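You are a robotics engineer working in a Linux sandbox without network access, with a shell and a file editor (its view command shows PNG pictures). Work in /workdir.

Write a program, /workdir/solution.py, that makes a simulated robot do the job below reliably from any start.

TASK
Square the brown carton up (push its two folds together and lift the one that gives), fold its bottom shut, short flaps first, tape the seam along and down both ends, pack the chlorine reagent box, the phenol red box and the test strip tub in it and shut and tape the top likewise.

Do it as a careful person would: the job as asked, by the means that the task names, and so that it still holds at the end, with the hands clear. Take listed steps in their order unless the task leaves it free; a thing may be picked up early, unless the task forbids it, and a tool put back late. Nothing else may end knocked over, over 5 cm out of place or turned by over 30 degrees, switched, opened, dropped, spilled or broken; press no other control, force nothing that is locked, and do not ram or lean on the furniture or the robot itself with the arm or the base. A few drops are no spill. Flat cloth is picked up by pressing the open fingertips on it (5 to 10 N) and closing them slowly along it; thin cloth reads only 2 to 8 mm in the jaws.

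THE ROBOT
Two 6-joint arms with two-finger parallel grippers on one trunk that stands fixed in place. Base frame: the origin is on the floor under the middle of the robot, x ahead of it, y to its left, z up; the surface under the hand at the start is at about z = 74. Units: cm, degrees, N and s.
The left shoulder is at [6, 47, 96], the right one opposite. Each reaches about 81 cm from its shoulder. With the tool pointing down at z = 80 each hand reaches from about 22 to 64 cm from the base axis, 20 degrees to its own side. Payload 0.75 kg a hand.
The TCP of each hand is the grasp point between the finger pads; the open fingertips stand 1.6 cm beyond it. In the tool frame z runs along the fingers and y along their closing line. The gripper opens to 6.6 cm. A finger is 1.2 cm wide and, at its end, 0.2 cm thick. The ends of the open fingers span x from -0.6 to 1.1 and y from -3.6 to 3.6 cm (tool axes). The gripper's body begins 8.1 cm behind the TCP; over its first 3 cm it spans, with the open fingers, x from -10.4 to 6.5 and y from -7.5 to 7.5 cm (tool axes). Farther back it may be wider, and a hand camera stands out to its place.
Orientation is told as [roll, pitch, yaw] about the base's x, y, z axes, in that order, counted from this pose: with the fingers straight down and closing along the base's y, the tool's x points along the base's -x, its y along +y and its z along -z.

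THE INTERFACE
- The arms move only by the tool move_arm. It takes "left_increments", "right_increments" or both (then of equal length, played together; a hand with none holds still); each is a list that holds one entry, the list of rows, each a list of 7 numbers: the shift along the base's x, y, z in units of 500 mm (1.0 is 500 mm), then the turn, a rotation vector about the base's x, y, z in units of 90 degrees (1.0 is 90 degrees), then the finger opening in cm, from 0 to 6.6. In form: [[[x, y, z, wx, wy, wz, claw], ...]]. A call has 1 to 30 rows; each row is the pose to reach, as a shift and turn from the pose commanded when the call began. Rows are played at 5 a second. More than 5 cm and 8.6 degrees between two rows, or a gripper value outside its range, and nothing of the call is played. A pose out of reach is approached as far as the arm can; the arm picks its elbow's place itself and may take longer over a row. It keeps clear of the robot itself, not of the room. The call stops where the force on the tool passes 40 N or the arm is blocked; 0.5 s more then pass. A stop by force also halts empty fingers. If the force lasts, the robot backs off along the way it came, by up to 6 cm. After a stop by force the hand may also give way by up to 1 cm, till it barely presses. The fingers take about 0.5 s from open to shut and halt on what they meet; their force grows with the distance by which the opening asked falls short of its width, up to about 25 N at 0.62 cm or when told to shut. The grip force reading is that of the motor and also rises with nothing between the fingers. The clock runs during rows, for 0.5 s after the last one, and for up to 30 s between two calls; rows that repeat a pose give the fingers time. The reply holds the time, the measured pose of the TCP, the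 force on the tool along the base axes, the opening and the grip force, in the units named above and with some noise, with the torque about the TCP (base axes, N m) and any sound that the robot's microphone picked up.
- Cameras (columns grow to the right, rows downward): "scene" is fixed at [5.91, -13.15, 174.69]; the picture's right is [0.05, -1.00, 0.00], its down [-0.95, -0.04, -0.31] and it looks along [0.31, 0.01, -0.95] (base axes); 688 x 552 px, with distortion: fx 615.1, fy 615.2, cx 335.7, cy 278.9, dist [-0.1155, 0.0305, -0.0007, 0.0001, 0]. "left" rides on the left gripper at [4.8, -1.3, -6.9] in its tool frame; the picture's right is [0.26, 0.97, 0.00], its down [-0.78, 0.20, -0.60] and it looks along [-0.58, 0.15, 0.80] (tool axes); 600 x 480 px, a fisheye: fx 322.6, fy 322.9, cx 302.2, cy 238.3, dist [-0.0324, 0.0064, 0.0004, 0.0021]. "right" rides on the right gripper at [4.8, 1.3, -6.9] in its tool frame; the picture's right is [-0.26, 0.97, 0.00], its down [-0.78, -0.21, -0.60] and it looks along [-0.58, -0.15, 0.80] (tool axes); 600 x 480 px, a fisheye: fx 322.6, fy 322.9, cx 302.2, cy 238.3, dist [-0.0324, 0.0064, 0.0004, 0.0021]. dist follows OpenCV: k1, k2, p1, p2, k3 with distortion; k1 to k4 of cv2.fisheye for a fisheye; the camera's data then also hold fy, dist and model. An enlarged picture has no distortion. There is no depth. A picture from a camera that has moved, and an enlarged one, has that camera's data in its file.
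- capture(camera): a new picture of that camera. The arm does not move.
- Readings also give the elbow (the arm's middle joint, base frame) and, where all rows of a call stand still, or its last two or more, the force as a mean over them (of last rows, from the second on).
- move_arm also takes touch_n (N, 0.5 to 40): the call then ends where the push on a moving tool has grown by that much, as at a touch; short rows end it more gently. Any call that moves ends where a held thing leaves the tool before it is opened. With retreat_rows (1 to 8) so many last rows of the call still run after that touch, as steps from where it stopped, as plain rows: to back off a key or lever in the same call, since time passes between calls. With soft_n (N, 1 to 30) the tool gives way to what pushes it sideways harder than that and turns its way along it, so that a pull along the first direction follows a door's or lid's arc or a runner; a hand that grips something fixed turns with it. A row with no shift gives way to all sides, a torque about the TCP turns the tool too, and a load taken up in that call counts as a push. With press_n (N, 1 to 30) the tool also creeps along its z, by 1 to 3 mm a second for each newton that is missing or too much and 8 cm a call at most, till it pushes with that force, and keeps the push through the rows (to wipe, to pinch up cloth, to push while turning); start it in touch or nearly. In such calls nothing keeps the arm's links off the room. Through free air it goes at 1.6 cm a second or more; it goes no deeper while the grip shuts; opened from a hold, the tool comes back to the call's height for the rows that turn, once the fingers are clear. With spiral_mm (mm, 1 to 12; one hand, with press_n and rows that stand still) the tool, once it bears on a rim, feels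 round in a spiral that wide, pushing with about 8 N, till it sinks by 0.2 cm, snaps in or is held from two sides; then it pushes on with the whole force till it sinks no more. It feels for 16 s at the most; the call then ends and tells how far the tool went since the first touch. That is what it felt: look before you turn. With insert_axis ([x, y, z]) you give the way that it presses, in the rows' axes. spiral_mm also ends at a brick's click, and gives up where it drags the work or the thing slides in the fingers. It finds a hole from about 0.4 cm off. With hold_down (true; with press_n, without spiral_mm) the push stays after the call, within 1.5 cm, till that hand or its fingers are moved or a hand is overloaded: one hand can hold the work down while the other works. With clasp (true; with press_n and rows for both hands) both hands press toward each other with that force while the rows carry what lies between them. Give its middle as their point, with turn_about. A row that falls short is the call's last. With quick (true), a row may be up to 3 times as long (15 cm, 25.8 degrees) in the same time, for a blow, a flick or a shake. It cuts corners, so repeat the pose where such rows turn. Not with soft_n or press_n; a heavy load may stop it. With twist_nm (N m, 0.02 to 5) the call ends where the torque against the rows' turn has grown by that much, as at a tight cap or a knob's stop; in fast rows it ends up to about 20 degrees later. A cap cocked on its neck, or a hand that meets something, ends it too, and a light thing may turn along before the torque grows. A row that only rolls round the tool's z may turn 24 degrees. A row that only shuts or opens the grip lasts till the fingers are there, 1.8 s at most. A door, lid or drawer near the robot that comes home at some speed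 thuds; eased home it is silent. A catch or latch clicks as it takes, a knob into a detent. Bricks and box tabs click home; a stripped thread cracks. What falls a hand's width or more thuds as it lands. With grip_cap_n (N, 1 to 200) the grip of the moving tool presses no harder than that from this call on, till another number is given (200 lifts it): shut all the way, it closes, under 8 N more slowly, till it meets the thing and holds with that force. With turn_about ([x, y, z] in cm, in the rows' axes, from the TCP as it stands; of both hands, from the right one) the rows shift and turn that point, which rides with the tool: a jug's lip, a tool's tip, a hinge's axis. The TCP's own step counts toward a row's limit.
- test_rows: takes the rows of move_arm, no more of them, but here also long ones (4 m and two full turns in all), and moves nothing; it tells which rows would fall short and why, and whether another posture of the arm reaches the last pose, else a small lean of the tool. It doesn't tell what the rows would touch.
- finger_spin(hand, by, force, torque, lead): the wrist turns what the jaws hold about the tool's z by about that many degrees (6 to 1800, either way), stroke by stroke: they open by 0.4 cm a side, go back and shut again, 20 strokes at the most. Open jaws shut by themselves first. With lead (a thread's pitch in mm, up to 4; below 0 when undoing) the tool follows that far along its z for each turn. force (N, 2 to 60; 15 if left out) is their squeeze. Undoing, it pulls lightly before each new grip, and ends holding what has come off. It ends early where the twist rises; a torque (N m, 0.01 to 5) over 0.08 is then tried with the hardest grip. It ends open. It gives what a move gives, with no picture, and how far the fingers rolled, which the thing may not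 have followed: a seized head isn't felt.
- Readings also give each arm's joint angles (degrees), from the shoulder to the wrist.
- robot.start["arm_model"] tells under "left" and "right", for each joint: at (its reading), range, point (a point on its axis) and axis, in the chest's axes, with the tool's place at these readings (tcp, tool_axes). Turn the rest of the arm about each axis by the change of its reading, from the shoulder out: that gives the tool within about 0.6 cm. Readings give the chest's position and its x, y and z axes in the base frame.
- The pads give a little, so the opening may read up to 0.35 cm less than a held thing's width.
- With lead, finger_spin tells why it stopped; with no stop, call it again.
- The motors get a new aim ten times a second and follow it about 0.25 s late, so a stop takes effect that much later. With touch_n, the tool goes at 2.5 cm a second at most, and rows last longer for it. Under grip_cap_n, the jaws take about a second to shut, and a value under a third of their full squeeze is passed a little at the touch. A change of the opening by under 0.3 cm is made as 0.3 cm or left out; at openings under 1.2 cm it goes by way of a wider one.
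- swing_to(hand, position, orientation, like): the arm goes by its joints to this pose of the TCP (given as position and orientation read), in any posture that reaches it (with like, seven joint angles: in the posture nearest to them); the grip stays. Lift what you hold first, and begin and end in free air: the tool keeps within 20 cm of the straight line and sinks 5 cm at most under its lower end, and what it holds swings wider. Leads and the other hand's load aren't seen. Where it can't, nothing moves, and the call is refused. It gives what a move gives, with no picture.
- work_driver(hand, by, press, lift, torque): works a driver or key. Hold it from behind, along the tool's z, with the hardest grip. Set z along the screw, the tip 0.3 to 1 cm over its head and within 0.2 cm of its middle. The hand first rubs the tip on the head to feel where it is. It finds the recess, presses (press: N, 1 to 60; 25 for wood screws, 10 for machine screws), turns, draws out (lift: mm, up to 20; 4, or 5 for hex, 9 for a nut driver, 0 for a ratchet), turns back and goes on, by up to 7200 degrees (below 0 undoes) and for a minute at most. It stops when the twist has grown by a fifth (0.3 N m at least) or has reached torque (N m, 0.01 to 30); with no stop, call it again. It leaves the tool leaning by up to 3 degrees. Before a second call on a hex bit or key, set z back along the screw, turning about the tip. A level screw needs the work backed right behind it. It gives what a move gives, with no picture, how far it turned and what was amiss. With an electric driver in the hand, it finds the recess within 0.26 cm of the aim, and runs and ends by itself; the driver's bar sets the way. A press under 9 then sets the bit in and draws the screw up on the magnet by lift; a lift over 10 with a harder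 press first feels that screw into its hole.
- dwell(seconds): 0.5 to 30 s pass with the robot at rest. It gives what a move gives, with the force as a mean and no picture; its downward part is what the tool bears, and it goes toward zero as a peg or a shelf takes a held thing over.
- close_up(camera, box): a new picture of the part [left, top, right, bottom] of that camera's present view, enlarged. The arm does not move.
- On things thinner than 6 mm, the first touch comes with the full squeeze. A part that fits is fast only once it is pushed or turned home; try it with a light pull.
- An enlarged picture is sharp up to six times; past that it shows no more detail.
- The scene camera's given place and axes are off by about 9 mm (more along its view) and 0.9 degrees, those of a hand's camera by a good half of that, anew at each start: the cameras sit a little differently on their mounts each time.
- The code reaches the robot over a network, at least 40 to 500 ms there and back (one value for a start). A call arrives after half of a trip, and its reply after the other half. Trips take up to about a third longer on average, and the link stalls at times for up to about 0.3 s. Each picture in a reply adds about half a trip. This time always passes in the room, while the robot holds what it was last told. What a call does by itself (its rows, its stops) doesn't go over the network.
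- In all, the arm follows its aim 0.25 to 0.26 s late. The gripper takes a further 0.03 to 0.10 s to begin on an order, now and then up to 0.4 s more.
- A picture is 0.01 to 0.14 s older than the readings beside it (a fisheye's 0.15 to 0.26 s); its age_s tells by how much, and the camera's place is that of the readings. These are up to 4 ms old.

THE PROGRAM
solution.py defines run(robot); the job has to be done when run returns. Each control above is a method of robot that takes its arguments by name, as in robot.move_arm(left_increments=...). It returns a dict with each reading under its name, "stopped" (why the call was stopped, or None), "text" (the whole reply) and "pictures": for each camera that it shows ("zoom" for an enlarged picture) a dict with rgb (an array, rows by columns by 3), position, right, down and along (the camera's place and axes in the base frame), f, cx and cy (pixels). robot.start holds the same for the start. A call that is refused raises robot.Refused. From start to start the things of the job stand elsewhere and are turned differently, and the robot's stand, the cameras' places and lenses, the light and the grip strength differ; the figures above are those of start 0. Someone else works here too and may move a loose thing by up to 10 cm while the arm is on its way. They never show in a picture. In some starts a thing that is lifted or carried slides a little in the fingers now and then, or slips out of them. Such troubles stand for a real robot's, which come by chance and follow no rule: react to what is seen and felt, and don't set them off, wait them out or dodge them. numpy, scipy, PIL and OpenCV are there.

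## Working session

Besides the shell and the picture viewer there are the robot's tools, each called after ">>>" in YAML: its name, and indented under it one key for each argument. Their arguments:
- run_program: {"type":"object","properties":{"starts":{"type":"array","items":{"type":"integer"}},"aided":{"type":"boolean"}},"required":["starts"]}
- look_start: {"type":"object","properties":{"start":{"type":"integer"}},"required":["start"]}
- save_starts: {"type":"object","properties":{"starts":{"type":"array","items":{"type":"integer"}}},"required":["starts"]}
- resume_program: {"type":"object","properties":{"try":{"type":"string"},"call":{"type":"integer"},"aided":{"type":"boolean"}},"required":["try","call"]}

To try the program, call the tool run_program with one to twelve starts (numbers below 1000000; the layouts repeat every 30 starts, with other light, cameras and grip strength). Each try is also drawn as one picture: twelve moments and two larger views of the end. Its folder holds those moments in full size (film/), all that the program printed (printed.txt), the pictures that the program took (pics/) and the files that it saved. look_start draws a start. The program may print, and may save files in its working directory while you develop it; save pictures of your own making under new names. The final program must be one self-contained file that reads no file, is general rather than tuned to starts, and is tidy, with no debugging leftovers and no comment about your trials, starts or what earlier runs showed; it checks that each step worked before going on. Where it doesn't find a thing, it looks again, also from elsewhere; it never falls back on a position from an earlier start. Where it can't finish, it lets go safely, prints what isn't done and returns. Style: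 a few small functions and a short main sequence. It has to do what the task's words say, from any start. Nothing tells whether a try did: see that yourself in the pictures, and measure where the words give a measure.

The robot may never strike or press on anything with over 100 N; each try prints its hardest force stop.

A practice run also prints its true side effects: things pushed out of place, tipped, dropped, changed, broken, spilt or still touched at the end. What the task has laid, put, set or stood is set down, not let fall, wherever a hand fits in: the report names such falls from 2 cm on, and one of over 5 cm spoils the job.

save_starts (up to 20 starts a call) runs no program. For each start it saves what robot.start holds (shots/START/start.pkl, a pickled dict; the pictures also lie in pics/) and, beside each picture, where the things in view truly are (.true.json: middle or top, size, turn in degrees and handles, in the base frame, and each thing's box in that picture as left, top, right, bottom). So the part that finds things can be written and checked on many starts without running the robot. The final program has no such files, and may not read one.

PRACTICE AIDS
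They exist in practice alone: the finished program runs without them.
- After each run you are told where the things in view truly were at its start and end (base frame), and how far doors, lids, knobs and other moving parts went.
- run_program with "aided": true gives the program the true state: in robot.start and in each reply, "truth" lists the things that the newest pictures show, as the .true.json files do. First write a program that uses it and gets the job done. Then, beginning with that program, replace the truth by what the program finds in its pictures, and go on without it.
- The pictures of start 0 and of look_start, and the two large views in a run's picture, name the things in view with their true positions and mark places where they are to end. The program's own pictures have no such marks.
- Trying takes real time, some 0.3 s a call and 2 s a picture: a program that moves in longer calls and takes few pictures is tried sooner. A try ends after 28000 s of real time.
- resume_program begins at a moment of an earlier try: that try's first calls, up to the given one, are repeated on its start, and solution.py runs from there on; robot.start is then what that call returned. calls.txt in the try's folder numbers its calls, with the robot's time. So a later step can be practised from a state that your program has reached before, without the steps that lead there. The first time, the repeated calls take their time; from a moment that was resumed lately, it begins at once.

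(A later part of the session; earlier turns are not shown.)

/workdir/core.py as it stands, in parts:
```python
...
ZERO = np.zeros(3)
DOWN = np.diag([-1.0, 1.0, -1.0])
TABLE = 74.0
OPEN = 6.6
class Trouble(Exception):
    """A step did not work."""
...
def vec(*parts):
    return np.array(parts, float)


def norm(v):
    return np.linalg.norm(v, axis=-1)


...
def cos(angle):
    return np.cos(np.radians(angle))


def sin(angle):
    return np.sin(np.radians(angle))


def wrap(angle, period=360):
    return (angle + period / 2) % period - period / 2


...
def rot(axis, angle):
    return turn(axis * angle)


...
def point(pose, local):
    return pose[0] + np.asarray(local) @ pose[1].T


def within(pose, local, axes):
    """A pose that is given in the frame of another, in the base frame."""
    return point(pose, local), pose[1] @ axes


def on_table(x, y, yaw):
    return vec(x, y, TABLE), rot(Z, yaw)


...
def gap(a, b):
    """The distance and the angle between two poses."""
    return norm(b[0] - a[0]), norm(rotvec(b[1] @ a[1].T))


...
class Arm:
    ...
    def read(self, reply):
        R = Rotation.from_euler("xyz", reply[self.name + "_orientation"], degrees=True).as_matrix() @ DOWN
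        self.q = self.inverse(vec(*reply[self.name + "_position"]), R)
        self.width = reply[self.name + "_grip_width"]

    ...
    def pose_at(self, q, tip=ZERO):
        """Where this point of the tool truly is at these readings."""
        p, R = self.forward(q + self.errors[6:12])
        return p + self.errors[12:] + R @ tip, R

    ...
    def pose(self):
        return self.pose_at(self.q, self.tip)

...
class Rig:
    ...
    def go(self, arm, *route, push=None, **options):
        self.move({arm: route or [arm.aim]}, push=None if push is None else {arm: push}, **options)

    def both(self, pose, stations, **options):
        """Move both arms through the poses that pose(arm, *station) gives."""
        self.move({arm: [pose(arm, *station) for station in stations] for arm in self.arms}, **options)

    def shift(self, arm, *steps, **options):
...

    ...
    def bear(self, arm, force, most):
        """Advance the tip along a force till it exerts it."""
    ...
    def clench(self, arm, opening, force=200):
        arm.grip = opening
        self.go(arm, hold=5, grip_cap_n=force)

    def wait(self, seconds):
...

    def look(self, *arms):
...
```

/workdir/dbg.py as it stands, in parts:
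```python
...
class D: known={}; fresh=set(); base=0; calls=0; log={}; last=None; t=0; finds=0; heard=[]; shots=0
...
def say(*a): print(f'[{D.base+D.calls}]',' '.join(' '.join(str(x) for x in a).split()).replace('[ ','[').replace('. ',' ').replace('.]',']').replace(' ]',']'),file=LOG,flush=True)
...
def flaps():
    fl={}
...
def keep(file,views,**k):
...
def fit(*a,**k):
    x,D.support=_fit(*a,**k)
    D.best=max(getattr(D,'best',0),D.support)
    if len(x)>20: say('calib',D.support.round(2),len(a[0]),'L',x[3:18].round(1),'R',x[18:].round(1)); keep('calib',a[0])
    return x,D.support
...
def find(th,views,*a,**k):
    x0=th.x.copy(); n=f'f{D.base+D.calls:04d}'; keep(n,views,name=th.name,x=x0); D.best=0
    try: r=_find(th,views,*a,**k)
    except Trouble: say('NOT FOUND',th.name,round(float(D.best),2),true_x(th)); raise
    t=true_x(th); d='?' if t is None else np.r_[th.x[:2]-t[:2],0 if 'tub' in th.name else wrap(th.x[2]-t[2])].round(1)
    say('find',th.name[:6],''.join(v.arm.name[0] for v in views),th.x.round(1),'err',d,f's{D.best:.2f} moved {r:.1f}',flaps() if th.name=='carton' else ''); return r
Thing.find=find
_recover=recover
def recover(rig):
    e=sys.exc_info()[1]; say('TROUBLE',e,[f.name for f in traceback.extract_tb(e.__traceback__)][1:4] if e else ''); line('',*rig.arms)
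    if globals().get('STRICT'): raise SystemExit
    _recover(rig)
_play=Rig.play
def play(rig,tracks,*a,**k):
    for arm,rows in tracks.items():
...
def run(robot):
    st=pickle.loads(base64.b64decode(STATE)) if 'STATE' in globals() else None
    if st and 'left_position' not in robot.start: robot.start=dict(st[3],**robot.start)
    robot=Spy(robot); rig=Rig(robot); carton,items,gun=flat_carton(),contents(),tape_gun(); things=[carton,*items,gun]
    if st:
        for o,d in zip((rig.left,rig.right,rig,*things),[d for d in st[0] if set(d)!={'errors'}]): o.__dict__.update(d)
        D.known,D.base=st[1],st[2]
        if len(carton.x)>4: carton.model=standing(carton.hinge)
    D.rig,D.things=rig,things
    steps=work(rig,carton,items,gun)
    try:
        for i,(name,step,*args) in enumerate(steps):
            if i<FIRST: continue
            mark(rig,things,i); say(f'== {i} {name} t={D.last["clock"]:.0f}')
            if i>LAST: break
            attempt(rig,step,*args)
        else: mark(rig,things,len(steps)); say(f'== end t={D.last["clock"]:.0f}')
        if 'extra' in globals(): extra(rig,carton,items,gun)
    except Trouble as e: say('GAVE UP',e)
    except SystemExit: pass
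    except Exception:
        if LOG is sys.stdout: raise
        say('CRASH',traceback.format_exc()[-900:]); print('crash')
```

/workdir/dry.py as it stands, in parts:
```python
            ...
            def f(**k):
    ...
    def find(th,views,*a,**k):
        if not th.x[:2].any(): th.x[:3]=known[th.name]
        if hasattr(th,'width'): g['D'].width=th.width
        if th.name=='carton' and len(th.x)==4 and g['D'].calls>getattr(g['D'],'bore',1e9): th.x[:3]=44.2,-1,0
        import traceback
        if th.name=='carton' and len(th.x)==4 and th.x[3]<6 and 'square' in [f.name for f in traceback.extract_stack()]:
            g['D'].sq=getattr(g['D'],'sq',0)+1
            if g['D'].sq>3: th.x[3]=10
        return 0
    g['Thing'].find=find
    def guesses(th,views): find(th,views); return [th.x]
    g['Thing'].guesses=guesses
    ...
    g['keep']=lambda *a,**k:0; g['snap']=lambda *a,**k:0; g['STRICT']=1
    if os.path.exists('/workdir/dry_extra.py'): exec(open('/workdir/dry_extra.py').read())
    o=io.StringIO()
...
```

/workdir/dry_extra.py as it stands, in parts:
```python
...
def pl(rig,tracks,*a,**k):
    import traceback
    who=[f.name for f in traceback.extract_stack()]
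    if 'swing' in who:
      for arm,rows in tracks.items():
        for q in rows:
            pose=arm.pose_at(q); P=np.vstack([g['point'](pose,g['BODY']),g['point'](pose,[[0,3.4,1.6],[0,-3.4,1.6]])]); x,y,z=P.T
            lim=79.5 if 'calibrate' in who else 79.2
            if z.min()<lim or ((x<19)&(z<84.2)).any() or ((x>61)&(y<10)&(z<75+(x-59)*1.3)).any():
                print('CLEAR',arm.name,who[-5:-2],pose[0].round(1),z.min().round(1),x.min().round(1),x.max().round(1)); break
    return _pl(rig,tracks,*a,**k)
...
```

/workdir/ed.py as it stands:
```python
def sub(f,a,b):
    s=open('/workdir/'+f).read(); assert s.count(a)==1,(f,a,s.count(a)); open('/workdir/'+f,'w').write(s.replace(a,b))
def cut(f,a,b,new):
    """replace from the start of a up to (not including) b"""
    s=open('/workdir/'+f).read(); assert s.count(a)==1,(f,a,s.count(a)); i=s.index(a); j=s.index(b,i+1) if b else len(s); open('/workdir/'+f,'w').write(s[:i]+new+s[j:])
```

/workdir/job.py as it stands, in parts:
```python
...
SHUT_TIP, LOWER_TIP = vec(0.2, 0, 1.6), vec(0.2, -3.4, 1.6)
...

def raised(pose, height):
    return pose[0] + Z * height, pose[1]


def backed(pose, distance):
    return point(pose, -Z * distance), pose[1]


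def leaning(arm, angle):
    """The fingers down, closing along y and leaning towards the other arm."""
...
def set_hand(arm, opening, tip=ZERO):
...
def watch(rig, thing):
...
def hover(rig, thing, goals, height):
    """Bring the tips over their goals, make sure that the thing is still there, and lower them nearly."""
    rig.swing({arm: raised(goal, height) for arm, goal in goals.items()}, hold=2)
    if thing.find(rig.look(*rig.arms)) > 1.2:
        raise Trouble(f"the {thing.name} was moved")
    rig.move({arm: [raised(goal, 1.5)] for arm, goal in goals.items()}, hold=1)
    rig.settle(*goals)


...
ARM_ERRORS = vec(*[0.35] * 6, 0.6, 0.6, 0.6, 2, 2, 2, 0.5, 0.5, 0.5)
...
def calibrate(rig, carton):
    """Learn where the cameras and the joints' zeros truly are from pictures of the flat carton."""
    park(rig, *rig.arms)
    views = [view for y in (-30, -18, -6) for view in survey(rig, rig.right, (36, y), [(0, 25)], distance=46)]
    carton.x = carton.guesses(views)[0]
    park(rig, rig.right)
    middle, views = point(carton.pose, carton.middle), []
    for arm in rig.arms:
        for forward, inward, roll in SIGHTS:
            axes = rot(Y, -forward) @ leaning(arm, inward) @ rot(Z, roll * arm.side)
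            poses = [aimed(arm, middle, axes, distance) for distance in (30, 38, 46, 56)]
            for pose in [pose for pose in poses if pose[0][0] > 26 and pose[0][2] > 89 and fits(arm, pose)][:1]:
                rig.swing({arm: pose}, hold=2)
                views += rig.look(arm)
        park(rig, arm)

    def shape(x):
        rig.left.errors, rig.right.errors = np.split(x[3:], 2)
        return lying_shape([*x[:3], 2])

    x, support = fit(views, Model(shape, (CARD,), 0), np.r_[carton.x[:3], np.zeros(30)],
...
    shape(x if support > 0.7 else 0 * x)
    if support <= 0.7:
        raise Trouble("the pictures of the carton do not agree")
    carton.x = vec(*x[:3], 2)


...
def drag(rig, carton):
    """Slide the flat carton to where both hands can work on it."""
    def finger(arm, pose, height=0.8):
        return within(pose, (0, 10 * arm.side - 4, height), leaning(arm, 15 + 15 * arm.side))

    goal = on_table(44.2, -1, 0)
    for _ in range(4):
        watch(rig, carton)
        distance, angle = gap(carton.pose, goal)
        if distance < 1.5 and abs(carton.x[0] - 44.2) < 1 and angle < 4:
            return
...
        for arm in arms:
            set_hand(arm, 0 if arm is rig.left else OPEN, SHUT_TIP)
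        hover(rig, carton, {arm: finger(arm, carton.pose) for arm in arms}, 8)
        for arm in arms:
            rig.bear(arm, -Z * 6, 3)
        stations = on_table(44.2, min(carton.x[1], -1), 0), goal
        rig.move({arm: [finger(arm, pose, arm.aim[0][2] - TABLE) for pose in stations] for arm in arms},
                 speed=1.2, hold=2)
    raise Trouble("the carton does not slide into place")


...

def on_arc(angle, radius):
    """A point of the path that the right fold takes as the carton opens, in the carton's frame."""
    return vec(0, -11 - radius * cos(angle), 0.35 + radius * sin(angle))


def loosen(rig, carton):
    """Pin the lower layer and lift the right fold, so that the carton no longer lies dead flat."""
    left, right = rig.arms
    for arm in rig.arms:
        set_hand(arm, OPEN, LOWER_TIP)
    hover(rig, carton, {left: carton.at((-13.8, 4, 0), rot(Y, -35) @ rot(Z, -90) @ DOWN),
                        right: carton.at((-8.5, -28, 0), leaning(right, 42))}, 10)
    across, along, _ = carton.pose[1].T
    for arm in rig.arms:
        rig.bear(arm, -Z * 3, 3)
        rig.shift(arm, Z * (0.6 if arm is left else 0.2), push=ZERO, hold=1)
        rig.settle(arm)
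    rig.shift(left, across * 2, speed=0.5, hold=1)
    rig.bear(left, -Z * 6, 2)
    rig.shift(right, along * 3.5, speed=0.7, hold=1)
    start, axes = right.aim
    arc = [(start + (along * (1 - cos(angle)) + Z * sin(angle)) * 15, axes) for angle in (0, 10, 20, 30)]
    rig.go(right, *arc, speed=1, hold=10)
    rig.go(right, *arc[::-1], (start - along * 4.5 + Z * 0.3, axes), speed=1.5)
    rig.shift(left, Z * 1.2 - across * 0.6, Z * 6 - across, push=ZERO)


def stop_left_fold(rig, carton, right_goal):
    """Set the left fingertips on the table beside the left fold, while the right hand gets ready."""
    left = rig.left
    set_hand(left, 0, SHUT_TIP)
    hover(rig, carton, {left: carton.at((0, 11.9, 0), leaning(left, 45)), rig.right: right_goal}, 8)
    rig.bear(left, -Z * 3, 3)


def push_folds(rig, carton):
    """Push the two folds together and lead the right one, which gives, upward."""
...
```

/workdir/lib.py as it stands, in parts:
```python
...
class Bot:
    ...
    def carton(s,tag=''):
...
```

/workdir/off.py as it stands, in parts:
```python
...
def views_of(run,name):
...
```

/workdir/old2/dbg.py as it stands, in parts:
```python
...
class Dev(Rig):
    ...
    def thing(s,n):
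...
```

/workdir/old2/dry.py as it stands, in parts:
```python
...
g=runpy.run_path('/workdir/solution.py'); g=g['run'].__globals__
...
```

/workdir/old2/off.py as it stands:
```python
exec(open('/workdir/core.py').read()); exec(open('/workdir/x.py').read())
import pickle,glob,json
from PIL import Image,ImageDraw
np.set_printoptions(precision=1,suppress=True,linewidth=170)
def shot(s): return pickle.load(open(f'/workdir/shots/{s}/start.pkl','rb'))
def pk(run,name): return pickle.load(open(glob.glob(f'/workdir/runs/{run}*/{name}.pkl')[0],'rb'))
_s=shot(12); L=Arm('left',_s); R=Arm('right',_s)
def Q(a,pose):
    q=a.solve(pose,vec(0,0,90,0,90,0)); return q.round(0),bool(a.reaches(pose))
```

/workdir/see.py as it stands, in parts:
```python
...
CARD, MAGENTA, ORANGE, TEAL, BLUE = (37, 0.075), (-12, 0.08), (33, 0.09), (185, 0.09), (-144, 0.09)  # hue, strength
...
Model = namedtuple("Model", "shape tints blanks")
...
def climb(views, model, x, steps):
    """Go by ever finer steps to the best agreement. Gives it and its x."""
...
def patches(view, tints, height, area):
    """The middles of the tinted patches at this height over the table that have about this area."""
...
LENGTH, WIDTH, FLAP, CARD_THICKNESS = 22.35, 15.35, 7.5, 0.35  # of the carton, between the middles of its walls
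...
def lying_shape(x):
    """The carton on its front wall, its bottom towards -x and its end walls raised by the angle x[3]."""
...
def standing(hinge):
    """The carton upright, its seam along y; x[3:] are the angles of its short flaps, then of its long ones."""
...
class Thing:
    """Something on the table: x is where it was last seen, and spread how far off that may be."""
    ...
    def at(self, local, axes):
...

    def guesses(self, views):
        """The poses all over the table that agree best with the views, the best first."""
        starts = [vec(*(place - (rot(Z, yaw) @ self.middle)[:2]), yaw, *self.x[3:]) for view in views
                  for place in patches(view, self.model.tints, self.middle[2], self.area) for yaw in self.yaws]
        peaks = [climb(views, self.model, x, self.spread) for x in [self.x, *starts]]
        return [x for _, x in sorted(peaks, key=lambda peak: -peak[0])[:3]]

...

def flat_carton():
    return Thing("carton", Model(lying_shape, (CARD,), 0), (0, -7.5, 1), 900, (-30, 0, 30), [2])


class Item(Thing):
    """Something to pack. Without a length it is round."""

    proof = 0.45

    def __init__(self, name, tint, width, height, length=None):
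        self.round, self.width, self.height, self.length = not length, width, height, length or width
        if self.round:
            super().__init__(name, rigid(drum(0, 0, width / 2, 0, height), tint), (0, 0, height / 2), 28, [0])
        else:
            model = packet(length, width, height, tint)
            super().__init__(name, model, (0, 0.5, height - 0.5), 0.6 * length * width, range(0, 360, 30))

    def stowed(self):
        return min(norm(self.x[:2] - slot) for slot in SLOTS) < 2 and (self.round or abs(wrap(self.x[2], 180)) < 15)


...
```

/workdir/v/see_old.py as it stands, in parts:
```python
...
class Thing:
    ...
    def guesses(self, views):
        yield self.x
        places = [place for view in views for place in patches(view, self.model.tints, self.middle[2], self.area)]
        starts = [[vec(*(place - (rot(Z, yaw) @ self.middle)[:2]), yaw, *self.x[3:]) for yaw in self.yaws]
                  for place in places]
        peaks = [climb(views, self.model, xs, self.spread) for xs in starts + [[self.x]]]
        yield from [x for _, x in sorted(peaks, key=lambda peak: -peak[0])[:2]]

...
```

View /workdir/v/m.jpg

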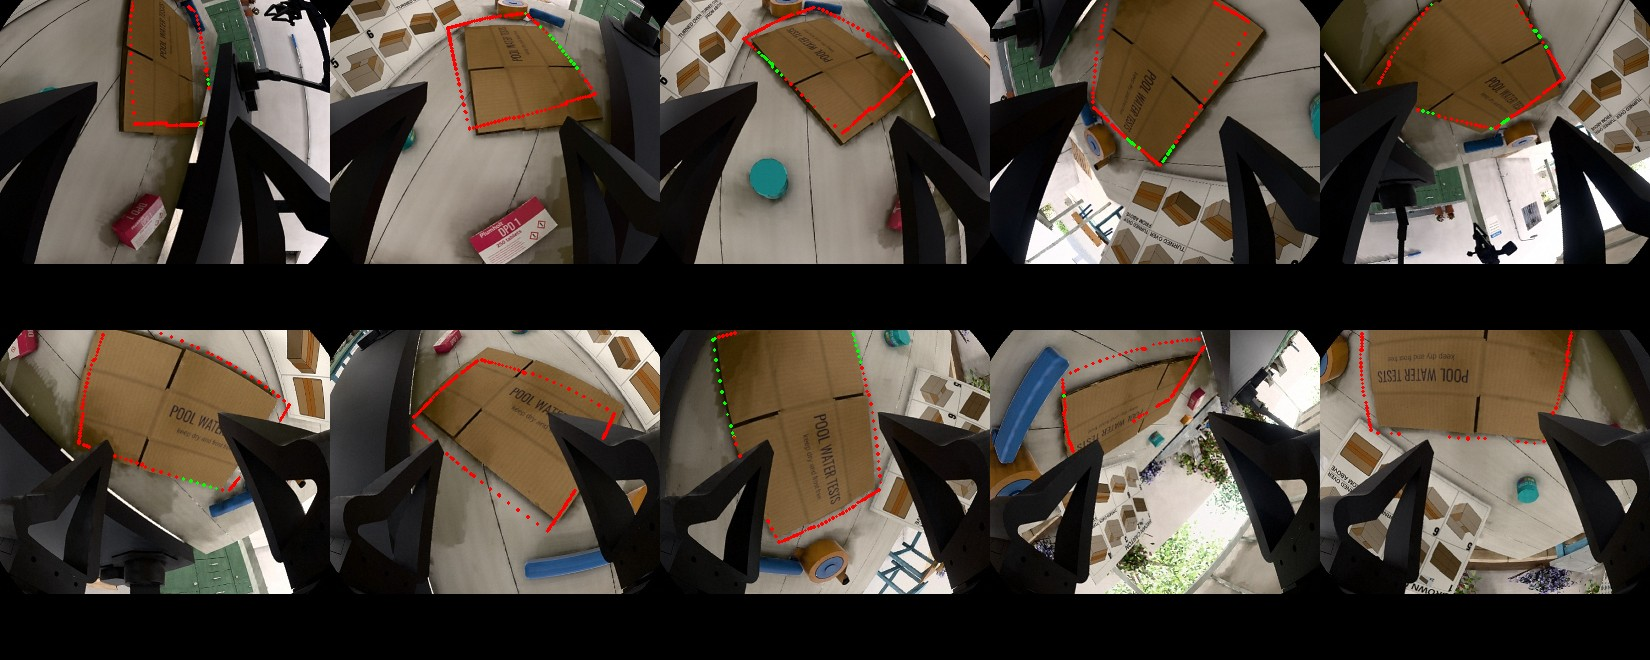

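```bash
cd /workdir && cat > an25.py <<'E'
from off import *
import sys
AE=vec(*[0.35]*6,.6,.6,.6,2,2,2,.5,.5,.5); rng=np.random.default_rng(0)
for run in ('070_start28','069_start28','070_start5','070_start12'):
    V,d=views_of(run,'calib'); t=d['known']['brown carton']; arms={v.arm.name:v.arm for v in V}
    def shape(x):
        arms['left'].errors,arms['right'].errors=np.split(x[3:],2); return lying_shape([*x[:3],2])
    T=vec(*t['centre'][:2],t['yaw']+90); G=rng.normal(0,1,(5,3))*(4,4,6)
    for reaches in ((40,30,20,12,8,5,3,3),(50,40,30,30,20,20,12,12,8,8,5,3,3)):
        t0=time.time(); print(run,[round(float(fit(V,Model(shape,(CARD,),0),np.r_[T+g,np.zeros(30)],np.r_[5,5,8,AE,AE],reaches)[1]),2) for g in G],round(time.time()-t0))
E
python3 an25.py; grep -c . runs/070_start28/log.txt; tail -3 runs/070_start28/log.txt | cut -c1-200; grep -A3 "^\[54\]\|^\[64\]" runs/070_start12/log.txt | cut -c1-100
```

```text
070_start28 [0.91, 0.91, 0.91, 0.91, 0.36] 11
070_start28 [0.91, 0.91, 0.91, 0.91, 0.91] 17
069_start28 [0.9, 0.9, 0.9, 0.9, 0.9] 11
069_start28 [0.91, 0.9, 0.9, 0.9, 0.9] 21
070_start5 [0.98, 0.98, 0.98, 0.56, 0.98] 10
070_start5 [0.98, 0.98, 0.98, 0.56, 0.98] 17
070_start12 [0.99, 0.99, 0.99, 0.99, 0.99] 11
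070_start12 [0.99, 0.99, 0.99, 0.99, 0.99] 17
4
[52] calib 0.35 21 L [-0.5 0.1 0.3 0.2 -0.5 -0.2 -1.4 0.5 0.1 4.1 1.9 5.5 0.9 -0.3 0.3] R [0.2 0.3 -0.2 -0.2 -0.3 0 0.7 -0.2 -0.1 -3.5 -0.6 2.2 -0.9 0.3 0.3]
[52] TROUBLE the pictures of the carton do not agree ['calibrate']
[52] L[30.1 52.1 104.6] e[0.1 0.1 0.6] F[1 -1 -0] R[29.9 -52 104.3] e[-0.1 -0 0.3] F[-0 -0 -4] C[34.4, -10.8, 74.2] y-56 t0 W=2
[54] find chlori l [43.4 22.7 145.5] err [0.8 2.2 179.5] s0.61 moved 49.0
[62] find chlori llll [41.8 20.4 326] err [-0.8 -0.1 0] s0.65 moved 2.8
[64] find phenol l [29.1 24.8 317.4] err [-2.5 -2.1 176.4] s0.73 moved 38.3
[72] find phenol llll [30.8 26.9 140.9] err [-0.8 -0 -0.1] s0.96 moved 2.7
[74] find test s l [55.9 15.5 6.4] err [0.2 -0.8 0] s0.69 moved 58.0
[80] find test s lll [55 16.2 6.1] err [-0.7 -0.1 0] s0.85 moved 1.2
```

```bash
cd /workdir && python3 - <<'E'
from ed import *
sub('job.py','''    x, support = fit(views, Model(shape, (CARD,), 0), np.r_[carton.x[:3], np.zeros(30)],
                     np.r_[5, 5, 8, ARM_ERRORS, ARM_ERRORS], (40, 30, 20, 12, 8, 5, 3, 3))''','''    _, guess = climb(views, carton.model, vec(*carton.x[:3], 2), vec(2, 2, 8, 0))
    x, support = fit(views, Model(shape, (CARD,), 0), np.r_[guess[:3], np.zeros(30)],
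                     np.r_[5, 5, 8, ARM_ERRORS, ARM_ERRORS], (50, 40, 30, 30, 20, 20, 12, 12, 8, 5, 3, 3))''')
sub('job.py','''    if thing.find(rig.look(*rig.arms)) > 1.2:
        raise''','''    if not thing.stayed(rig.look(*rig.arms)):
        raise''')
sub('see.py','''    def guesses(self, views):''','''    def stayed(self, views):
        x, support = fit(views, self.model, self.x, self.spread)
        return support > 0.35 and norm(x[:2] - self.x[:2]) < 1.2

    def guesses(self, views):''')
sub('see.py','for yaw in self.yaws]','for yaw in self.x[2] + vec(*self.yaws)]')
sub('see.py','''        starts = [vec(*(place - (rot(Z, yaw) @ self.middle)[:2]), yaw, *self.x[3:]) for view in views
                  for place in patches(view, self.model.tints, self.middle[2], self.area) for yaw in self.x[2] + vec(*self.yaws)]
''','''        places = [place for view in views for place in patches(view, self.model.tints, self.middle[2], self.area)]
        starts = [vec(*(place - (rot(Z, yaw) @ self.middle)[:2]), yaw, *self.x[3:])
                  for place, yaw in product(places, self.x[2] + vec(*self.yaws))]
''')
cut('see.py','def flat_carton():','class Item','''class Carton(Thing):
    """The carton. While it lies, it has no hinge height."""

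    def __init__(self):
        super().__init__("carton", Model(lying_shape, (CARD,), 0), (0, -7.5, 1), 900, (-30, 0, 30), [2])
        self.hinge = None

    def stands(self, x, y, yaw, hinge):
        """Take it to stand here, with the hinges of its upright flaps at this height over the table."""
        super().__init__("carton", standing(hinge), (0, 0, hinge), 700, (-30, 0, 30), [0] * 4)
        self.x[:3], self.hinge = (x, y, yaw), hinge

    def facing(self, local, axes):
        """A pose from the middle of its hinges' plane, with y towards its left wall."""
        return within(raised(on_table(*self.x[:2], wrap(self.x[2], 90)), self.hinge), local, axes)


''')
sub('main.py','flat_carton()','Carton()'); sub('dbg.py','flat_carton()','Carton()')
sub('dbg.py','''Thing.find=find
''','''Thing.find=find
_stayed=Thing.stayed
def stayed(th,views):
    keep(f'f{D.base+D.calls:04d}',views,name=th.name,x=th.x,hinge=getattr(th,'hinge',None)); r=_stayed(th,views)
    if not r or D.support<0.7: say('stayed',r,round(float(D.support),2),(D.fitx-th.x).round(1))
    return r
Thing.stayed=stayed
''')
sub('dbg.py',"    D.best=max(","    D.fitx=x; D.best=max(")
sub('dbg.py',"keep(n,views,name=th.name,x=x0)","keep(n,views,name=th.name,x=x0,hinge=getattr(th,'hinge',None))")
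s=open('reg.py').read().replace('flat_carton()','Carton()'); open('reg.py','w').write(s)
sub('dry.py',"    def guesses(th,views):","    g['Thing'].stayed=lambda *a:True\n    def guesses(th,views):")
sub('job.py','''    goal = on_table(44.2, -1, 0)
    for _ in range(4):
        watch(rig, carton)
        distance, angle = gap(carton.pose, goal)
        if distance < 1.5 and abs(carton.x[0] - 44.2) < 1 and angle < 4:
            return
        arms = [arm for arm in rig.arms if arm.reaches(finger(arm, carton.pose), finger(arm, carton.pose, 9))]
''','''    goal = vec(44.2, -1, -2)
    for _ in range(6):
        watch(rig, carton)
        lack = goal - carton.x[:3]
        if (np.abs(lack) < (1.1, 2, 5)).all():
            return
        end = goal + np.clip(lack, (-0.3, -0.8, -4), (0.3, 0.8, 4))  # the fingers trail
        stations = on_table(end[0], min(carton.x[1], end[1]), end[2]), on_table(*end)
        arms = [arm for arm in rig.arms if arm.reaches(*[finger(arm, pose, 9) for pose in (carton.pose, *stations)])]
''')
sub('job.py','''        stations = on_table(44.2, min(carton.x[1], -1), 0), goal
''','')
cut('job.py','def on_arc(','def loosen','')
cut('job.py','def stop_left_fold(',None,'''def push_folds(rig, carton, farthest):
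    """Stop the left fold, take the right one between the fingers, and lead it up and past square, for it springs back."""
    def corner(angle, radius):
        place = vec(0, -10.5 - radius * cos(angle), 0.35 + radius * sin(angle))
        return carton.at(place, leaning(right, 90 - max(42, angle / 2 + 5)))

    left, right = rig.arms
    first = np.clip(carton.x[3], 9, 88)
    set_hand(left, 0, SHUT_TIP)
    set_hand(right, 3)
    hover(rig, carton, {left: carton.at((0, 11.9, 0), leaning(left, 45)),
                        right: raised(backed(corner(first, 15.8), 4), -1.5)}, 8)
    rig.bear(left, -Z * 3, 3)
    rig.go(right, *[corner(angle, 15.6) for angle in np.linspace(first, 88, 9)], corner(88, 15), speed=1)
    rig.shift(left, carton.pose[1] @ (0, 2, 3), carton.pose[1] @ (0, 12, 14), push=ZERO)
    rig.go(right, *[corner(angle, 15.2) for angle in np.linspace(95, farthest, 6)], speed=1, hold=1)
    rig.wait(5)
    rig.go(right, *[corner(angle, 15.8) for angle in np.linspace(farthest, 85, 6)], speed=1.5)
    rig.go(right, backed(right.aim, 5))


def square(rig, carton):
    farthest = 128
    for _ in range(8):
        watch(rig, carton)
        if carton.x[3] > 86:
            return
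        if carton.x[3] < 5.5:
            drag(rig, carton)
            loosen(rig, carton)
        else:
            push_folds(rig, carton, farthest)
            farthest, carton.x[3] = min(farthest + 5, 135), 88
    raise Trouble("the carton does not stay square")


# ---------------------------------------------------------------- turning the carton

ON_FLAPS, ON_BOTTOM = 17.7, 10.5  # the heights of the upper hinges
ACROSS, ALONG = vec(39, 0, 0), vec(40, -2, -90)  # where the carton is worked on, by the way its seam runs


def roll(rig, carton, half, start, end):
    """Clasp the carton between the fingertips of both hands, lift it, roll it about y and set it down.

    start and end hold the point between the hands, the yaw, the roll and the tilt of the fingers.
    """
    def hand(arm, x, y, z, yaw, angle, tilt, out=0):
        axes = rot(Y, angle) @ np.column_stack([-Z, X * arm.side, -Y * arm.side]) @ rot(Y, tilt)
        return within((vec(x, y, z), rot(Z, yaw)), Y * arm.side * (half + out), axes)

    def check_clasp():
        if (rig.right.error - rig.left.error)[1] > 1.4:
            raise Trouble("the carton is not between the hands")

    for arm in rig.arms:
        set_hand(arm, 5, SHUT_TIP)
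    hover(rig, carton, {arm: hand(arm, *start, 2.5) for arm in rig.arms}, 10)
    rig.both(hand, [(*start, 2.5), (*start, 0.8)], speed=1)
    rig.both(hand, [start], push={arm: -Y * arm.side * 4 for arm in rig.arms}, hold=2)
    check_clasp()
    aloft = np.linspace(start, end, 13)
    aloft[:, 2] = TABLE + 18.5
    rig.both(hand, aloft, speed=1.5)
    check_clasp()
    rig.both(hand, [end], speed=0.8, hold=2)
    rig.both(hand, [(*end, 1)], push=dict.fromkeys(rig.arms, ZERO))
    rig.both(hand, [(*end, 5)], speed=1.5)


def stand(rig, carton):
    """Stand the lying carton on its top flaps."""
    watch(rig, carton)
    middle = point(carton.pose, (0, 0.1 - 10 * cos(carton.x[3]), 10))
    roll(rig, carton, 11.35, (*middle, carton.x[2], 0, 5), (ACROSS[0] + 2.15, ACROSS[1], TABLE + 12.4, 0, 90, 0))
    carton.stands(*ACROSS, ON_FLAPS)
    watch(rig, carton)


def swivel(rig, carton, goal):
    """Take the carton by a long flap and bring it round to the goal."""
    arm, hold = rig.left, (vec(-WIDTH / 2, 0, carton.hinge + FLAP - 1.7), rot(Z, 90) @ DOWN)
    for _ in range(4):
        watch(rig, carton)
        if (np.abs(carton.x[:3] - goal) < (1.5, 2, 5)).all():
            return
        set_hand(arm, 5)
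        hover(rig, carton, {arm: carton.at(*hold)}, 9)
        rig.go(arm, carton.at(*hold), speed=1.5)
        rig.clench(arm, 0, 15)
        way = [within(on_table(*x), *hold) for x in np.linspace(carton.x[:3], goal, 7)]
        rig.go(arm, *[raised(pose, 0.6) for pose in way], way[-1], speed=1.5, hold=2)
        rig.clench(arm, 5)
        carton.x[:3] = goal
    raise Trouble("the carton does not turn into place")


# ---------------------------------------------------------------- folding

def fold_short_flaps(rig, carton):
    """Bend both short flaps far down into the carton and hold them there, so that they come to rest level."""
    def finger(arm, inward, height):
        axes = leaning(arm, 5) @ rot(Z, -45 * arm.side)
        return carton.facing((0, arm.side * (LENGTH / 2 - inward), height - 0.4), axes)

    for _ in range(3):
        swivel(rig, carton, ACROSS)
        if min(carton.x[3:5]) > 55:
            return
        for arm in rig.arms:
            set_hand(arm, 0, SHUT_TIP)
        hover(rig, carton, {arm: finger(arm, -2.5, 4) for arm in rig.arms}, 10)
        arc = [(4 * sin(angle), 4 * cos(angle)) for angle in range(-30, 121, 15)]
        rig.both(finger, [*arc, (2.5, -4), (1.8, -4.8)], speed=1, hold=1)
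        rig.wait(25)
        rig.both(finger, [(3.5, -3), (3, 4), (0, 10)], speed=1.5)
        carton.x[3:5] = 88
    raise Trouble("the short flaps do not stay down")


def fold_long_flaps(rig, carton):
    """Bend the long flaps down one after the other, each against the other hand, and hold them there."""
    def finger(arm, *places):
        inward, height = places[arm is rig.left]
        return carton.facing((0, arm.side * (7.85 - inward), 0.2 + height), leaning(arm, 45))

    arc = [(0.3, 4.6), (1.5, 4.5), (3, 4.3), (4.3, 3.8), (5, 2.8), (5, 1.5), (4.7, 0.2)]
    brace = [0.3, 1, 1.7, 2, 1.7, 1, 0.3]
    swivel(rig, carton, ALONG)
    for _ in range(3):
        if min(carton.x[5:]) > 30:
            return
        for arm in rig.arms:
            set_hand(arm, OPEN, vec(0.2, -3.3 * arm.side, 1.6))
        start = (-2.5, 4.6), (-2.5, 3)
        hover(rig, carton, {arm: finger(arm, *start) for arm in rig.arms}, 10)
        rig.both(finger, [start, *[(place, (more, 3)) for place, more in zip(arc, brace)],
                          *[((4.7 + more, 0.2), place) for place, more in zip(arc, brace)]], speed=0.7, hold=1)
        rig.wait(25)
        rig.both(finger, [(place, place) for place in ((3.5, 2), (2, 5), (-4, 9))], speed=1.5)
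        carton.x[5:] = 48
        watch(rig, carton)
    raise Trouble("the long flaps do not stay down")


def work(rig, carton, items, gun):
    return [("find the carton", calibrate, carton),
            ("set the items aside", clear_table, carton, items),
            ("slide the carton into place", drag, carton),
            ("square the carton up", square, carton),
            ("stand the carton bottom up", stand, carton),
            ("fold the short bottom flaps", fold_short_flaps, carton),
            ("fold the long bottom flaps", fold_long_flaps, carton)]
''')
sub('job.py','''def raised(pose, height):
    return pose[0] + Z * height, pose[1]


def backed(pose, distance):
    return point(pose, -Z * distance), pose[1]


''','')
sub('core.py','''def on_table(''','''def raised(pose, height):
    return pose[0] + Z * height, pose[1]


def backed(pose, distance):
    return point(pose, -Z * distance), pose[1]


def on_table(''')
sub('dry.py',"th.x[:3]=44.2,-1,0","th.x[:3]=44.2,-1,-2")
E
python3 - <<'E'
exec(open('/workdir/off.py').read()); exec(open('/workdir/job.py').read())
for a in (L,R): print(np.allclose(rot(X,-a.side*5)@rot(Z,a.side*45)@DOWN, leaning(a,5)@rot(Z,-45*a.side)))
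E
python3 mk.py -s -c 480 -t push_folds,roll,swivel,fold_short_flaps,fold_long_flaps; python3 dry.py $(seq 0 29) 2>&1 | grep -v "== end" | head -20
```

```text
True
True
12
 dry
 ['[157] == end t=0']
 [141] RANGE left [57 42 22 5 115 136] ['fold_long_flaps', 'swivel', 'hover', 'swing']
 
0
 dry
 [147] RANGE left [57 42 22 5 115 136] ['fold_long_flaps', 'swivel', 'hover', 'swing']
1
 dry
 [149] RANGE left [57 42 22 5 115 136] ['fold_long_flaps', 'swivel', 'hover', 'swing']
2
 dry
 [140] RANGE left [57 42 22 5 115 136] ['fold_long_flaps', 'swivel', 'hover', 'swing']
3
 dry
 [153] RANGE left [57 42 22 5 115 136] ['fold_long_flaps', 'swivel', 'hover', 'swing']
4
 dry
 [147] RANGE left [57 42 22 5 115 136] ['fold_long_flaps', 'swivel', 'hover', 'swing']
5
 dry
 [151] RANGE left [57 42 22 5 115 136] ['fold_long_flaps', 'swivel', 'hover', 'swing']
6
 dry
```

```bash
cd /workdir && python3 - <<'E'
from ed import *
sub('job.py',"hover(rig, carton, {arm: carton.at(*hold)}, 9)","hover(rig, carton, {arm: carton.at(*hold)}, 5.5)")
sub('job.py','''    watch(rig, carton)
    middle = point(carton.pose, (0, 0.1 - 10 * cos(carton.x[3]), 10))
    roll(rig, carton, 11.35, (*middle, carton.x[2], 0, 5), (ACROSS[0] + 2.15, ACROSS[1], TABLE + 12.4, 0, 90, 0))
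    carton.stands(*ACROSS, ON_FLAPS)
    watch(rig, carton)
''','''    watch(rig, carton)
    if not carton.hinge:
        middle = point(carton.pose, (0, 0.1 - 10 * cos(carton.x[3]), 10))
        roll(rig, carton, 11.35, (*middle, carton.x[2], 0, 5), (ACROSS[0] + 2.15, ACROSS[1], TABLE + 12.4, 0, 90, 0))
        carton.stands(*ACROSS, ON_FLAPS)
''')
open('dry_extra.py','a').write('''
_pl2=g['_play']
def pl2(rig,tracks,*a,**k):
    import traceback
    who=[f.name for f in traceback.extract_stack()]; c=g['D'].things[0]
    if 'swing' in who and c.x[:2].any():
      B=c.model.shape(c.x).reshape(-1,3); Bl=(B-c.pose[0])@c.pose[1]; lo,hi=Bl.min(0)-0.8,Bl.max(0)+0.8
      for arm,rows in tracks.items():
        for q in rows:
            pose=arm.pose_at(q); w=arm.grip/2+0.2
            P=np.vstack([g['point'](pose,g['edge_points'](g['BODY'][None]).reshape(-1,3)),g['point'](pose,[[0,s*w,z] for s in(1,-1) for z in (1.6,-2,-5)])]); P=(P-c.pose[0])@c.pose[1]
            if ((P>lo)&(P<hi)).all(1).any(): print('CLEAR carton',arm.name,who[-6:-2],pose[0].round(1)); break
    return _pl2(rig,tracks,*a,**k)
g['_play']=pl2
''')
s=open('dry_extra.py').read().replace("print('CLEAR","g['say']('CLEAR"); open('dry_extra.py','w').write(s)
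E
python3 mk.py -s -c 480 -t push_folds,roll,swivel,fold_short_flaps,fold_long_flaps; python3 dry.py $(seq 0 29) 2>&1 | grep  "RANGE\|CLEAR\|Error" | cut -d']' -f2- | sort | uniq -c | head -20
```

```text
12 dry ['[155] == end t=0']
 
```

>>> run_program:
  starts: [12,5,28]
  aided: true

```text
start 12: the program ran to its end; ended at 777 s after 437 calls; force stops 0; side effects: none; picture: runs/071_start12/film.png
truly, at the start (base frame, cm): brown carton middle [36.0, -4.1, 74.2], turned -78.0 degrees; chlorine reagent box middle [42.6, 20.5, 75.7], turned -34.0 degrees; brown carton inside top [31.6, -5.0, 81.8], turned -78.0 degrees; phenol red box middle [31.6, 26.9, 75.5], turned 141.0 degrees; test strip tub middle [55.7, 16.3, 76.2], turned -112.0 degrees; brown carton left bottom flap middle [26.9, -2.5, 74.8], turned to 0.0 degrees (shut 90.0, open 0.0); brown carton left top flap middle [43.5, 1.1, 74.8], turned to 0.0 degrees (shut 90.0, open 0.0); brown carton front bottom flap middle [27.3, -6.0, 74.2], turned to 0.0 degrees (shut 90.0, open 0.0); brown carton left wall middle [35.2, -0.7, 74.8], turned to 2.0 degrees (shut 90.0, open 0.0); brown carton back bottom flap middle [30.5, -20.6, 75.1], turned to 0.0 degrees (shut 90.0, open 0.0); brown carton back wall middle [39.2, -18.7, 75.1], turned to 178.0 degrees (shut 90.0, open 0.0); brown carton front top flap middle [44.7, -2.2, 74.2], turned to 0.0 degrees (shut 90.0, open 0.0); brown carton back top flap middle [47.9, -16.8, 75.1], turned to 0.0 degrees (shut 90.0, open 0.0)
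truly, at the end (base frame, cm): brown carton middle [45.0, -1.1, 74.2], turned -95.0 degrees; chlorine reagent box middle [25.9, 14.1, 75.7], turned -23.0 degrees; brown carton inside top [40.6, -0.7, 81.9], turned -95.0 degrees; phenol red box middle [26.5, 25.8, 75.5], turned -177.0 degrees; test strip tub middle [58.2, 35.0, 76.2], turned -100.0 degrees; brown carton right bottom flap middle [35.0, -18.8, 75.4], turned to 1.0 degrees (shut 90.0, open 0.0); brown carton left bottom flap middle [36.9, 3.2, 75.6], turned to 1.0 degrees (shut 90.0, open 0.0); brown carton front bottom flap middle [36.2, -0.4, 74.2], turned to -0.4 degrees (shut 90.0, open 0.0); brown carton right wall middle [43.5, -19.5, 75.3], turned to 8.3 degrees (shut 90.0, open 0.0); brown carton back bottom flap middle [34.9, -15.1, 76.8], turned to -0.4 degrees (shut 90.0, open 0.0); brown carton left wall middle [45.4, 2.5, 75.7], turned to 8.3 degrees (shut 90.0, open 0.0); brown carton back wall middle [43.8, -15.9, 76.8], turned to 171.7 degrees (shut 90.0, open 0.0); brown carton right top flap middle [51.9, -20.2, 75.3], turned to -0.1 degrees (shut 90.0, open 0.0); brown carton back top flap middle [52.6, -16.7, 76.7], turned to 0.5 degrees (shut 90.0, open 0.0); brown carton left top flap middle [53.8, 1.7, 75.6], turned to 0.1 degrees (shut 90.0, open 0.0); blue tape gun middle [39.7, -50.7, 76.9], turned 2.0 degrees
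truly, parts that move: brown carton left bottom flap turns from 90 (shut) to 0 (open) degrees: 0 at the start, -0.1 to 2 on the way, 1 at the end; brown carton left top flap turns from 90 (shut) to 0 (open) degrees: 0 at the start, -0.6 to 0.4 on the way, 0.1 at the end; brown carton front bottom flap turns from 90 (shut) to 0 (open) degrees: 0 at the start, -0.7 to 0.5 on the way, -0.4 at the end; brown carton left wall turns from 90 (shut) to 0 (open) degrees: 2 at the start, 2 to 25 on the way, 8.3 at the end; brown carton back bottom flap turns from 90 (shut) to 0 (open) degrees: 0 at the start, -1 to 0.2 on the way, -0.4 at the end; brown carton back wall turns from 90 (shut) to 0 (open) degrees: 178 at the start, 155 to 178 on the way, 171.7 at the end; brown carton front top flap turns from 90 (shut) to 0 (open) degrees: 0 at the start, -0.1 to 0.6 on the way, 0.1 at the end; brown carton back top flap turns from 90 (shut) to 0 (open) degrees: 0 at the start, 0 to 0.5 on the way, 0.5 at the end

start 5: the program ran to its end; ended at 204 s after 100 calls; force stops 0; side effects: none; picture: runs/071_start5/film.png
truly, at the start (base frame, cm): brown carton middle [36.6, -23.1, 74.2], turned -78.0 degrees; chlorine reagent box middle [47.1, 4.1, 75.7], turned 170.0 degrees; brown carton inside top [32.2, -24.0, 81.8], turned -78.0 degrees; phenol red box middle [52.5, 18.3, 75.5], turned 120.0 degrees; test strip tub middle [30.7, 0.6, 76.2], turned -172.0 degrees; brown carton back wall middle [39.8, -37.7, 75.1], turned to 178.0 degrees (shut 90.0, open 0.0); brown carton back top flap middle [48.5, -35.8, 75.1], turned to 0.0 degrees (shut 90.0, open 0.0); brown carton back bottom flap middle [31.1, -39.6, 75.1], turned to 0.0 degrees (shut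 90.0, open 0.0); blue tape gun middle [45.9, -61.9, 76.9], turned 16.0 degrees; brown carton front top flap middle [45.2, -21.1, 74.2], turned to 0.0 degrees (shut 90.0, open 0.0); brown carton left wall middle [35.8, -19.6, 74.8], turned to 2.0 degrees (shut 90.0, open 0.0); brown carton front bottom flap middle [27.9, -25.0, 74.2], turned to 0.0 degrees (shut 90.0, open 0.0); brown carton left top flap middle [44.1, -17.8, 74.8], turned to 0.0 degrees (shut 90.0, open 0.0); brown carton left bottom flap middle [27.5, -21.5, 74.8], turned to 0.0 degrees (shut 90.0, open 0.0); leaflet middle [71.5, -23.9, 87.3], turned -92.0 degrees
truly, at the end (base frame, cm): chlorine reagent box middle [27.7, 16.5, 75.7], turned 0.0 degrees; brown carton inside top [32.2, -24.0, 81.8], turned -78.0 degrees; phenol red box middle [54.0, 9.5, 75.5], turned 119.0 degrees; test strip tub middle [30.7, 0.6, 76.2], turned -172.0 degrees; brown carton back bottom flap middle [31.1, -39.6, 75.1], turned to 0.0 degrees (shut 90.0, open 0.0); brown carton back wall middle [39.8, -37.7, 75.1], turned to 178.0 degrees (shut 90.0, open 0.0); blue tape gun middle [45.9, -61.9, 76.9], turned 16.0 degrees; brown carton left top flap middle [44.1, -17.8, 74.8], turned to 0.0 degrees (shut 90.0, open 0.0); brown carton back top flap middle [48.5, -35.8, 75.1], turned to 0.0 degrees (shut 90.0, open 0.0); brown carton front bottom flap middle [27.9, -25.0, 74.2], turned to 0.0 degrees (shut 90.0, open 0.0); brown carton front top flap middle [45.2, -21.1, 74.2], turned to 0.0 degrees (shut 90.0, open 0.0); brown carton left wall middle [35.8, -19.6, 74.8], turned to 2.0 degrees (shut 90.0, open 0.0); brown carton left bottom flap middle [27.5, -21.5, 74.8], turned to 0.0 degrees (shut 90.0, open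 0.0)
truly, parts that move: brown carton back wall turns from 90 (shut) to 0 (open) degrees: 178 at the start, 178 to 178 on the way, 178 at the end; brown carton back top flap turns from 90 (shut) to 0 (open) degrees: 0 at the start, 0 to 0 on the way, 0 at the end; brown carton back bottom flap turns from 90 (shut) to 0 (open) degrees: 0 at the start, 0 to 0 on the way, 0 at the end; brown carton front top flap turns from 90 (shut) to 0 (open) degrees: 0 at the start, 0 to 0 on the way, 0 at the end; brown carton left wall turns from 90 (shut) to 0 (open) degrees: 2 at the start, 2 to 2 on the way, 2 at the end; brown carton front bottom flap turns from 90 (shut) to 0 (open) degrees: 0 at the start, 0 to 0 on the way, 0 at the end; brown carton left top flap turns from 90 (shut) to 0 (open) degrees: 0 at the start, 0 to 0 on the way, 0 at the end; brown carton left bottom flap turns from 90 (shut) to 0 (open) degrees: 0 at the start, 0 to 0 on the way, 0 at the end

start 28: the program ran to its end; ended at 97 s after 52 calls; force stops 0; side effects: none; picture: runs/071_start28/film.png
truly, at the start (base frame, cm): brown carton middle [34.4, -10.8, 74.2], turned -56.0 degrees; chlorine reagent box middle [28.3, 16.6, 75.7], turned -123.0 degrees; brown carton inside top [30.7, -13.3, 81.8], turned -56.0 degrees; phenol red box middle [39.0, 33.8, 75.5], turned 96.0 degrees; test strip tub middle [50.1, 11.0, 76.2], turned -36.0 degrees; brown carton left bottom flap middle [25.4, -12.6, 74.8], turned to 0.0 degrees (shut 90.0, open 0.0); brown carton left wall middle [32.5, -7.9, 74.8], turned to 2.0 degrees (shut 90.0, open 0.0); brown carton front bottom flap middle [27.0, -15.8, 74.2], turned to 0.0 degrees (shut 90.0, open 0.0); brown carton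 left top flap middle [39.5, -3.2, 74.8], turned to 0.0 degrees (shut 90.0, open 0.0); brown carton front top flap middle [41.8, -5.9, 74.2], turned to 0.0 degrees (shut 90.0, open 0.0); brown carton back bottom flap middle [35.4, -28.2, 75.1], turned to 0.0 degrees (shut 90.0, open 0.0); brown carton back wall middle [42.7, -23.3, 75.1], turned to 178.0 degrees (shut 90.0, open 0.0); brown carton back top flap middle [50.1, -18.3, 75.1], turned to 0.0 degrees (shut 90.0, open 0.0)
truly, at the end (base frame, cm): brown carton middle [34.4, -10.8, 74.2], turned -56.0 degrees; chlorine reagent box middle [28.3, 16.6, 75.7], turned -123.0 degrees; brown carton inside top [30.7, -13.3, 81.8], turned -56.0 degrees; phenol red box middle [39.0, 33.8, 75.5], turned 96.0 degrees; test strip tub middle [50.1, 11.0, 76.2], turned -36.0 degrees; blue tape gun middle [47.5, -45.3, 76.9], turned -11.0 degrees; brown carton back bottom flap middle [35.4, -28.2, 75.1], turned to 0.0 degrees (shut 90.0, open 0.0); brown carton back wall middle [42.7, -23.3, 75.1], turned to 178.0 degrees (shut 90.0, open 0.0)
truly, parts that move: brown carton left bottom flap turns from 90 (shut) to 0 (open) degrees: 0 at the start, 0 to 0 on the way, 0 at the end; brown carton left wall turns from 90 (shut) to 0 (open) degrees: 2 at the start, 2 to 2 on the way, 2 at the end; brown carton front bottom flap turns from 90 (shut) to 0 (open) degrees: 0 at the start, 0 to 0 on the way, 0 at the end; brown carton left top flap turns from 90 (shut) to 0 (open) degrees: 0 at the start, 0 to 0 on the way, 0 at the end; brown carton front top flap turns from 90 (shut) to 0 (open) degrees: 0 at the start, 0 to 0 on the way, 0 at the end; brown carton back bottom flap turns from 90 (shut) to 0 (open) degrees: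 0 at the start, 0 to 0 on the way, 0 at the end; brown carton back wall turns from 90 (shut) to 0 (open) degrees: 178 at the start, 178 to 178 on the way, 178 at the end; brown carton back top flap turns from 90 (shut) to 0 (open) degrees: 0 at the start, 0 to 0 on the way, 0 at the end
```

```bash
cd /workdir && cat > lg <<'E'
#!/bin/bash
# lg RUN [from-step] [n]
for d in runs/$1*; do echo "#### $d"; grep -v '|' $d/log.txt | cut -c1-150 | awk -v s="== ${2:-2} " 'index($0,s){p=1} p||/TROUB|NOT|stayed|STOP|TEXT/' | head -${3:-36}; done
E
cat > tr_ <<'E'
#!/bin/bash
# tr_ RUN from to
awk -F'[][]' -v a=$2 -v b=$3 '$2>=a && $2<=b' runs/$1*/log.txt | cut -c1-${4:-170}
E
chmod +x lg tr_; ./lg 071
```

```text
#### runs/071_start12
[116] == 2 slide the carton into place t=233
[120] find carton lr [35.3 -4.2 12.1 1.5] err [-0.7 -0.1 0.1] s0.98 moved 0.1 W=2
[140] find carton lr [43.9 -1.5 1.4 1.4] err [-0.8 -0.2 0.4] s0.98 moved 9.1 W=2
[140] == 3 square the carton up t=267
[144] find carton lr [43.9 -1.5 1.4 1.3] err [-0.8 -0.2 0.4] s0.98 moved 0.0 W=2
[148] find carton lr [44 -1.5 1.4 1.4] err [-0.7 -0.2 0.4] s0.98 moved 0.0 W=2
[184] find carton lr [44.4 -0.8 0.1 7.1] err [-0.8 -0.1 0.1] s0.97 moved 0.8 W=8 bb=-1 lb=1 rb=1
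[196] STOP stopped in row 5 (right hand): the held thing left the tool; the commanded pose is now the measured one
[200] STOP stopped in row 9 (right hand): the held thing left the tool; the commanded pose is now the measured one
[206] find carton lr [44.7 3.8 4.2 5.6] err [-0.7 -0.2 0.2] s0.97 moved 4.6 W=6
[220] RANGE right [48 65 23 16 79 46] ['square', 'push_folds', 'go', 'move']
[221] STOP stopped in row 11 (right hand): the held thing left the tool; the commanded pose is now the measured one
[227] find carton lr [43.6 10.9 5.9 3.8] err [-0.8 -0.1 -0.1] s0.97 moved 7.2 W=4
[231] find carton lr [43.7 10.9 5.8 3.7] err [-0.7 -0.1 -0.2] s0.97 moved 0.0 W=4
[249] find carton lr [44.7 -1.3 -6.1 2.2] err [-0.7 -0.1 -0.1] s0.98 moved 12.3 W=4
[284] find carton lr [45.1 -1.1 -6.6 8] err [-0.8 -0.1 0.4] s0.96 moved 0.5 W=8 lb=1 rb=1
[301] STOP stopped in row 11 (right hand): the held thing left the tool; the commanded pose is now the measured one
[307] find carton lr [45.6 6.9 -5.6 4.1] err [-0.8 -0.1 -0.6] s0.97 moved 8.1 W=5
[311] find carton lr [45.7 6.9 -5.6 4.2] err [-0.7 -0.1 -0.6] s0.98 moved 0.0 W=5
[330] find carton lr [44.1 -1.4 -0.9 2.1] err [-0.8 -0.1 0.1] s0.98 moved 8.4 W=5
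[362] find carton lr [44.8 -1.2 -1.6 7.3] err [-0.7 -0.1 -0.6] s0.98 moved 0.7 W=8 lb=1 rb=1
[376] STOP stopped in row 4 (right hand): the held thing left the tool; the commanded pose is now the measured one
[380] STOP stopped in row 11 (right hand): the held thing left the tool; the commanded pose is now the measured one
[386] find carton lr [44.6 4.2 -0.2 5.1] err [-0.8 -0.1 -0.2] s0.97 moved 5.5 W=6
[390] find carton lr [44.6 4.2 -0.2 5.3] err [-0.8 -0.1 -0.2] s0.98 moved 0.0 W=6
[409] find carton lr [43.9 -1.5 -4.5 2.2] err [-0.8 -0.1 -0.5] s0.98 moved 5.8 W=6
[437] TROUBLE the carton does not stay square ['square']
[437] L[30.9 3.6 81.5] e[-0 0.1 0.1] F[1 -1 -5] R[33.3 -29.7 74.6] e[0.1 0 0.1] F[5 0 -6] C[45.0, -1.1, 74.2] y-95 t0 W=8 lb=1 rb=1
#### runs/071_start28
[52] TROUBLE the pictures of the carton do not agree ['calibrate']
#### runs/071_start5
[100] TROUBLE the phenol red box is not in the hand ['clear_table', 'pick', 'check_held']
```

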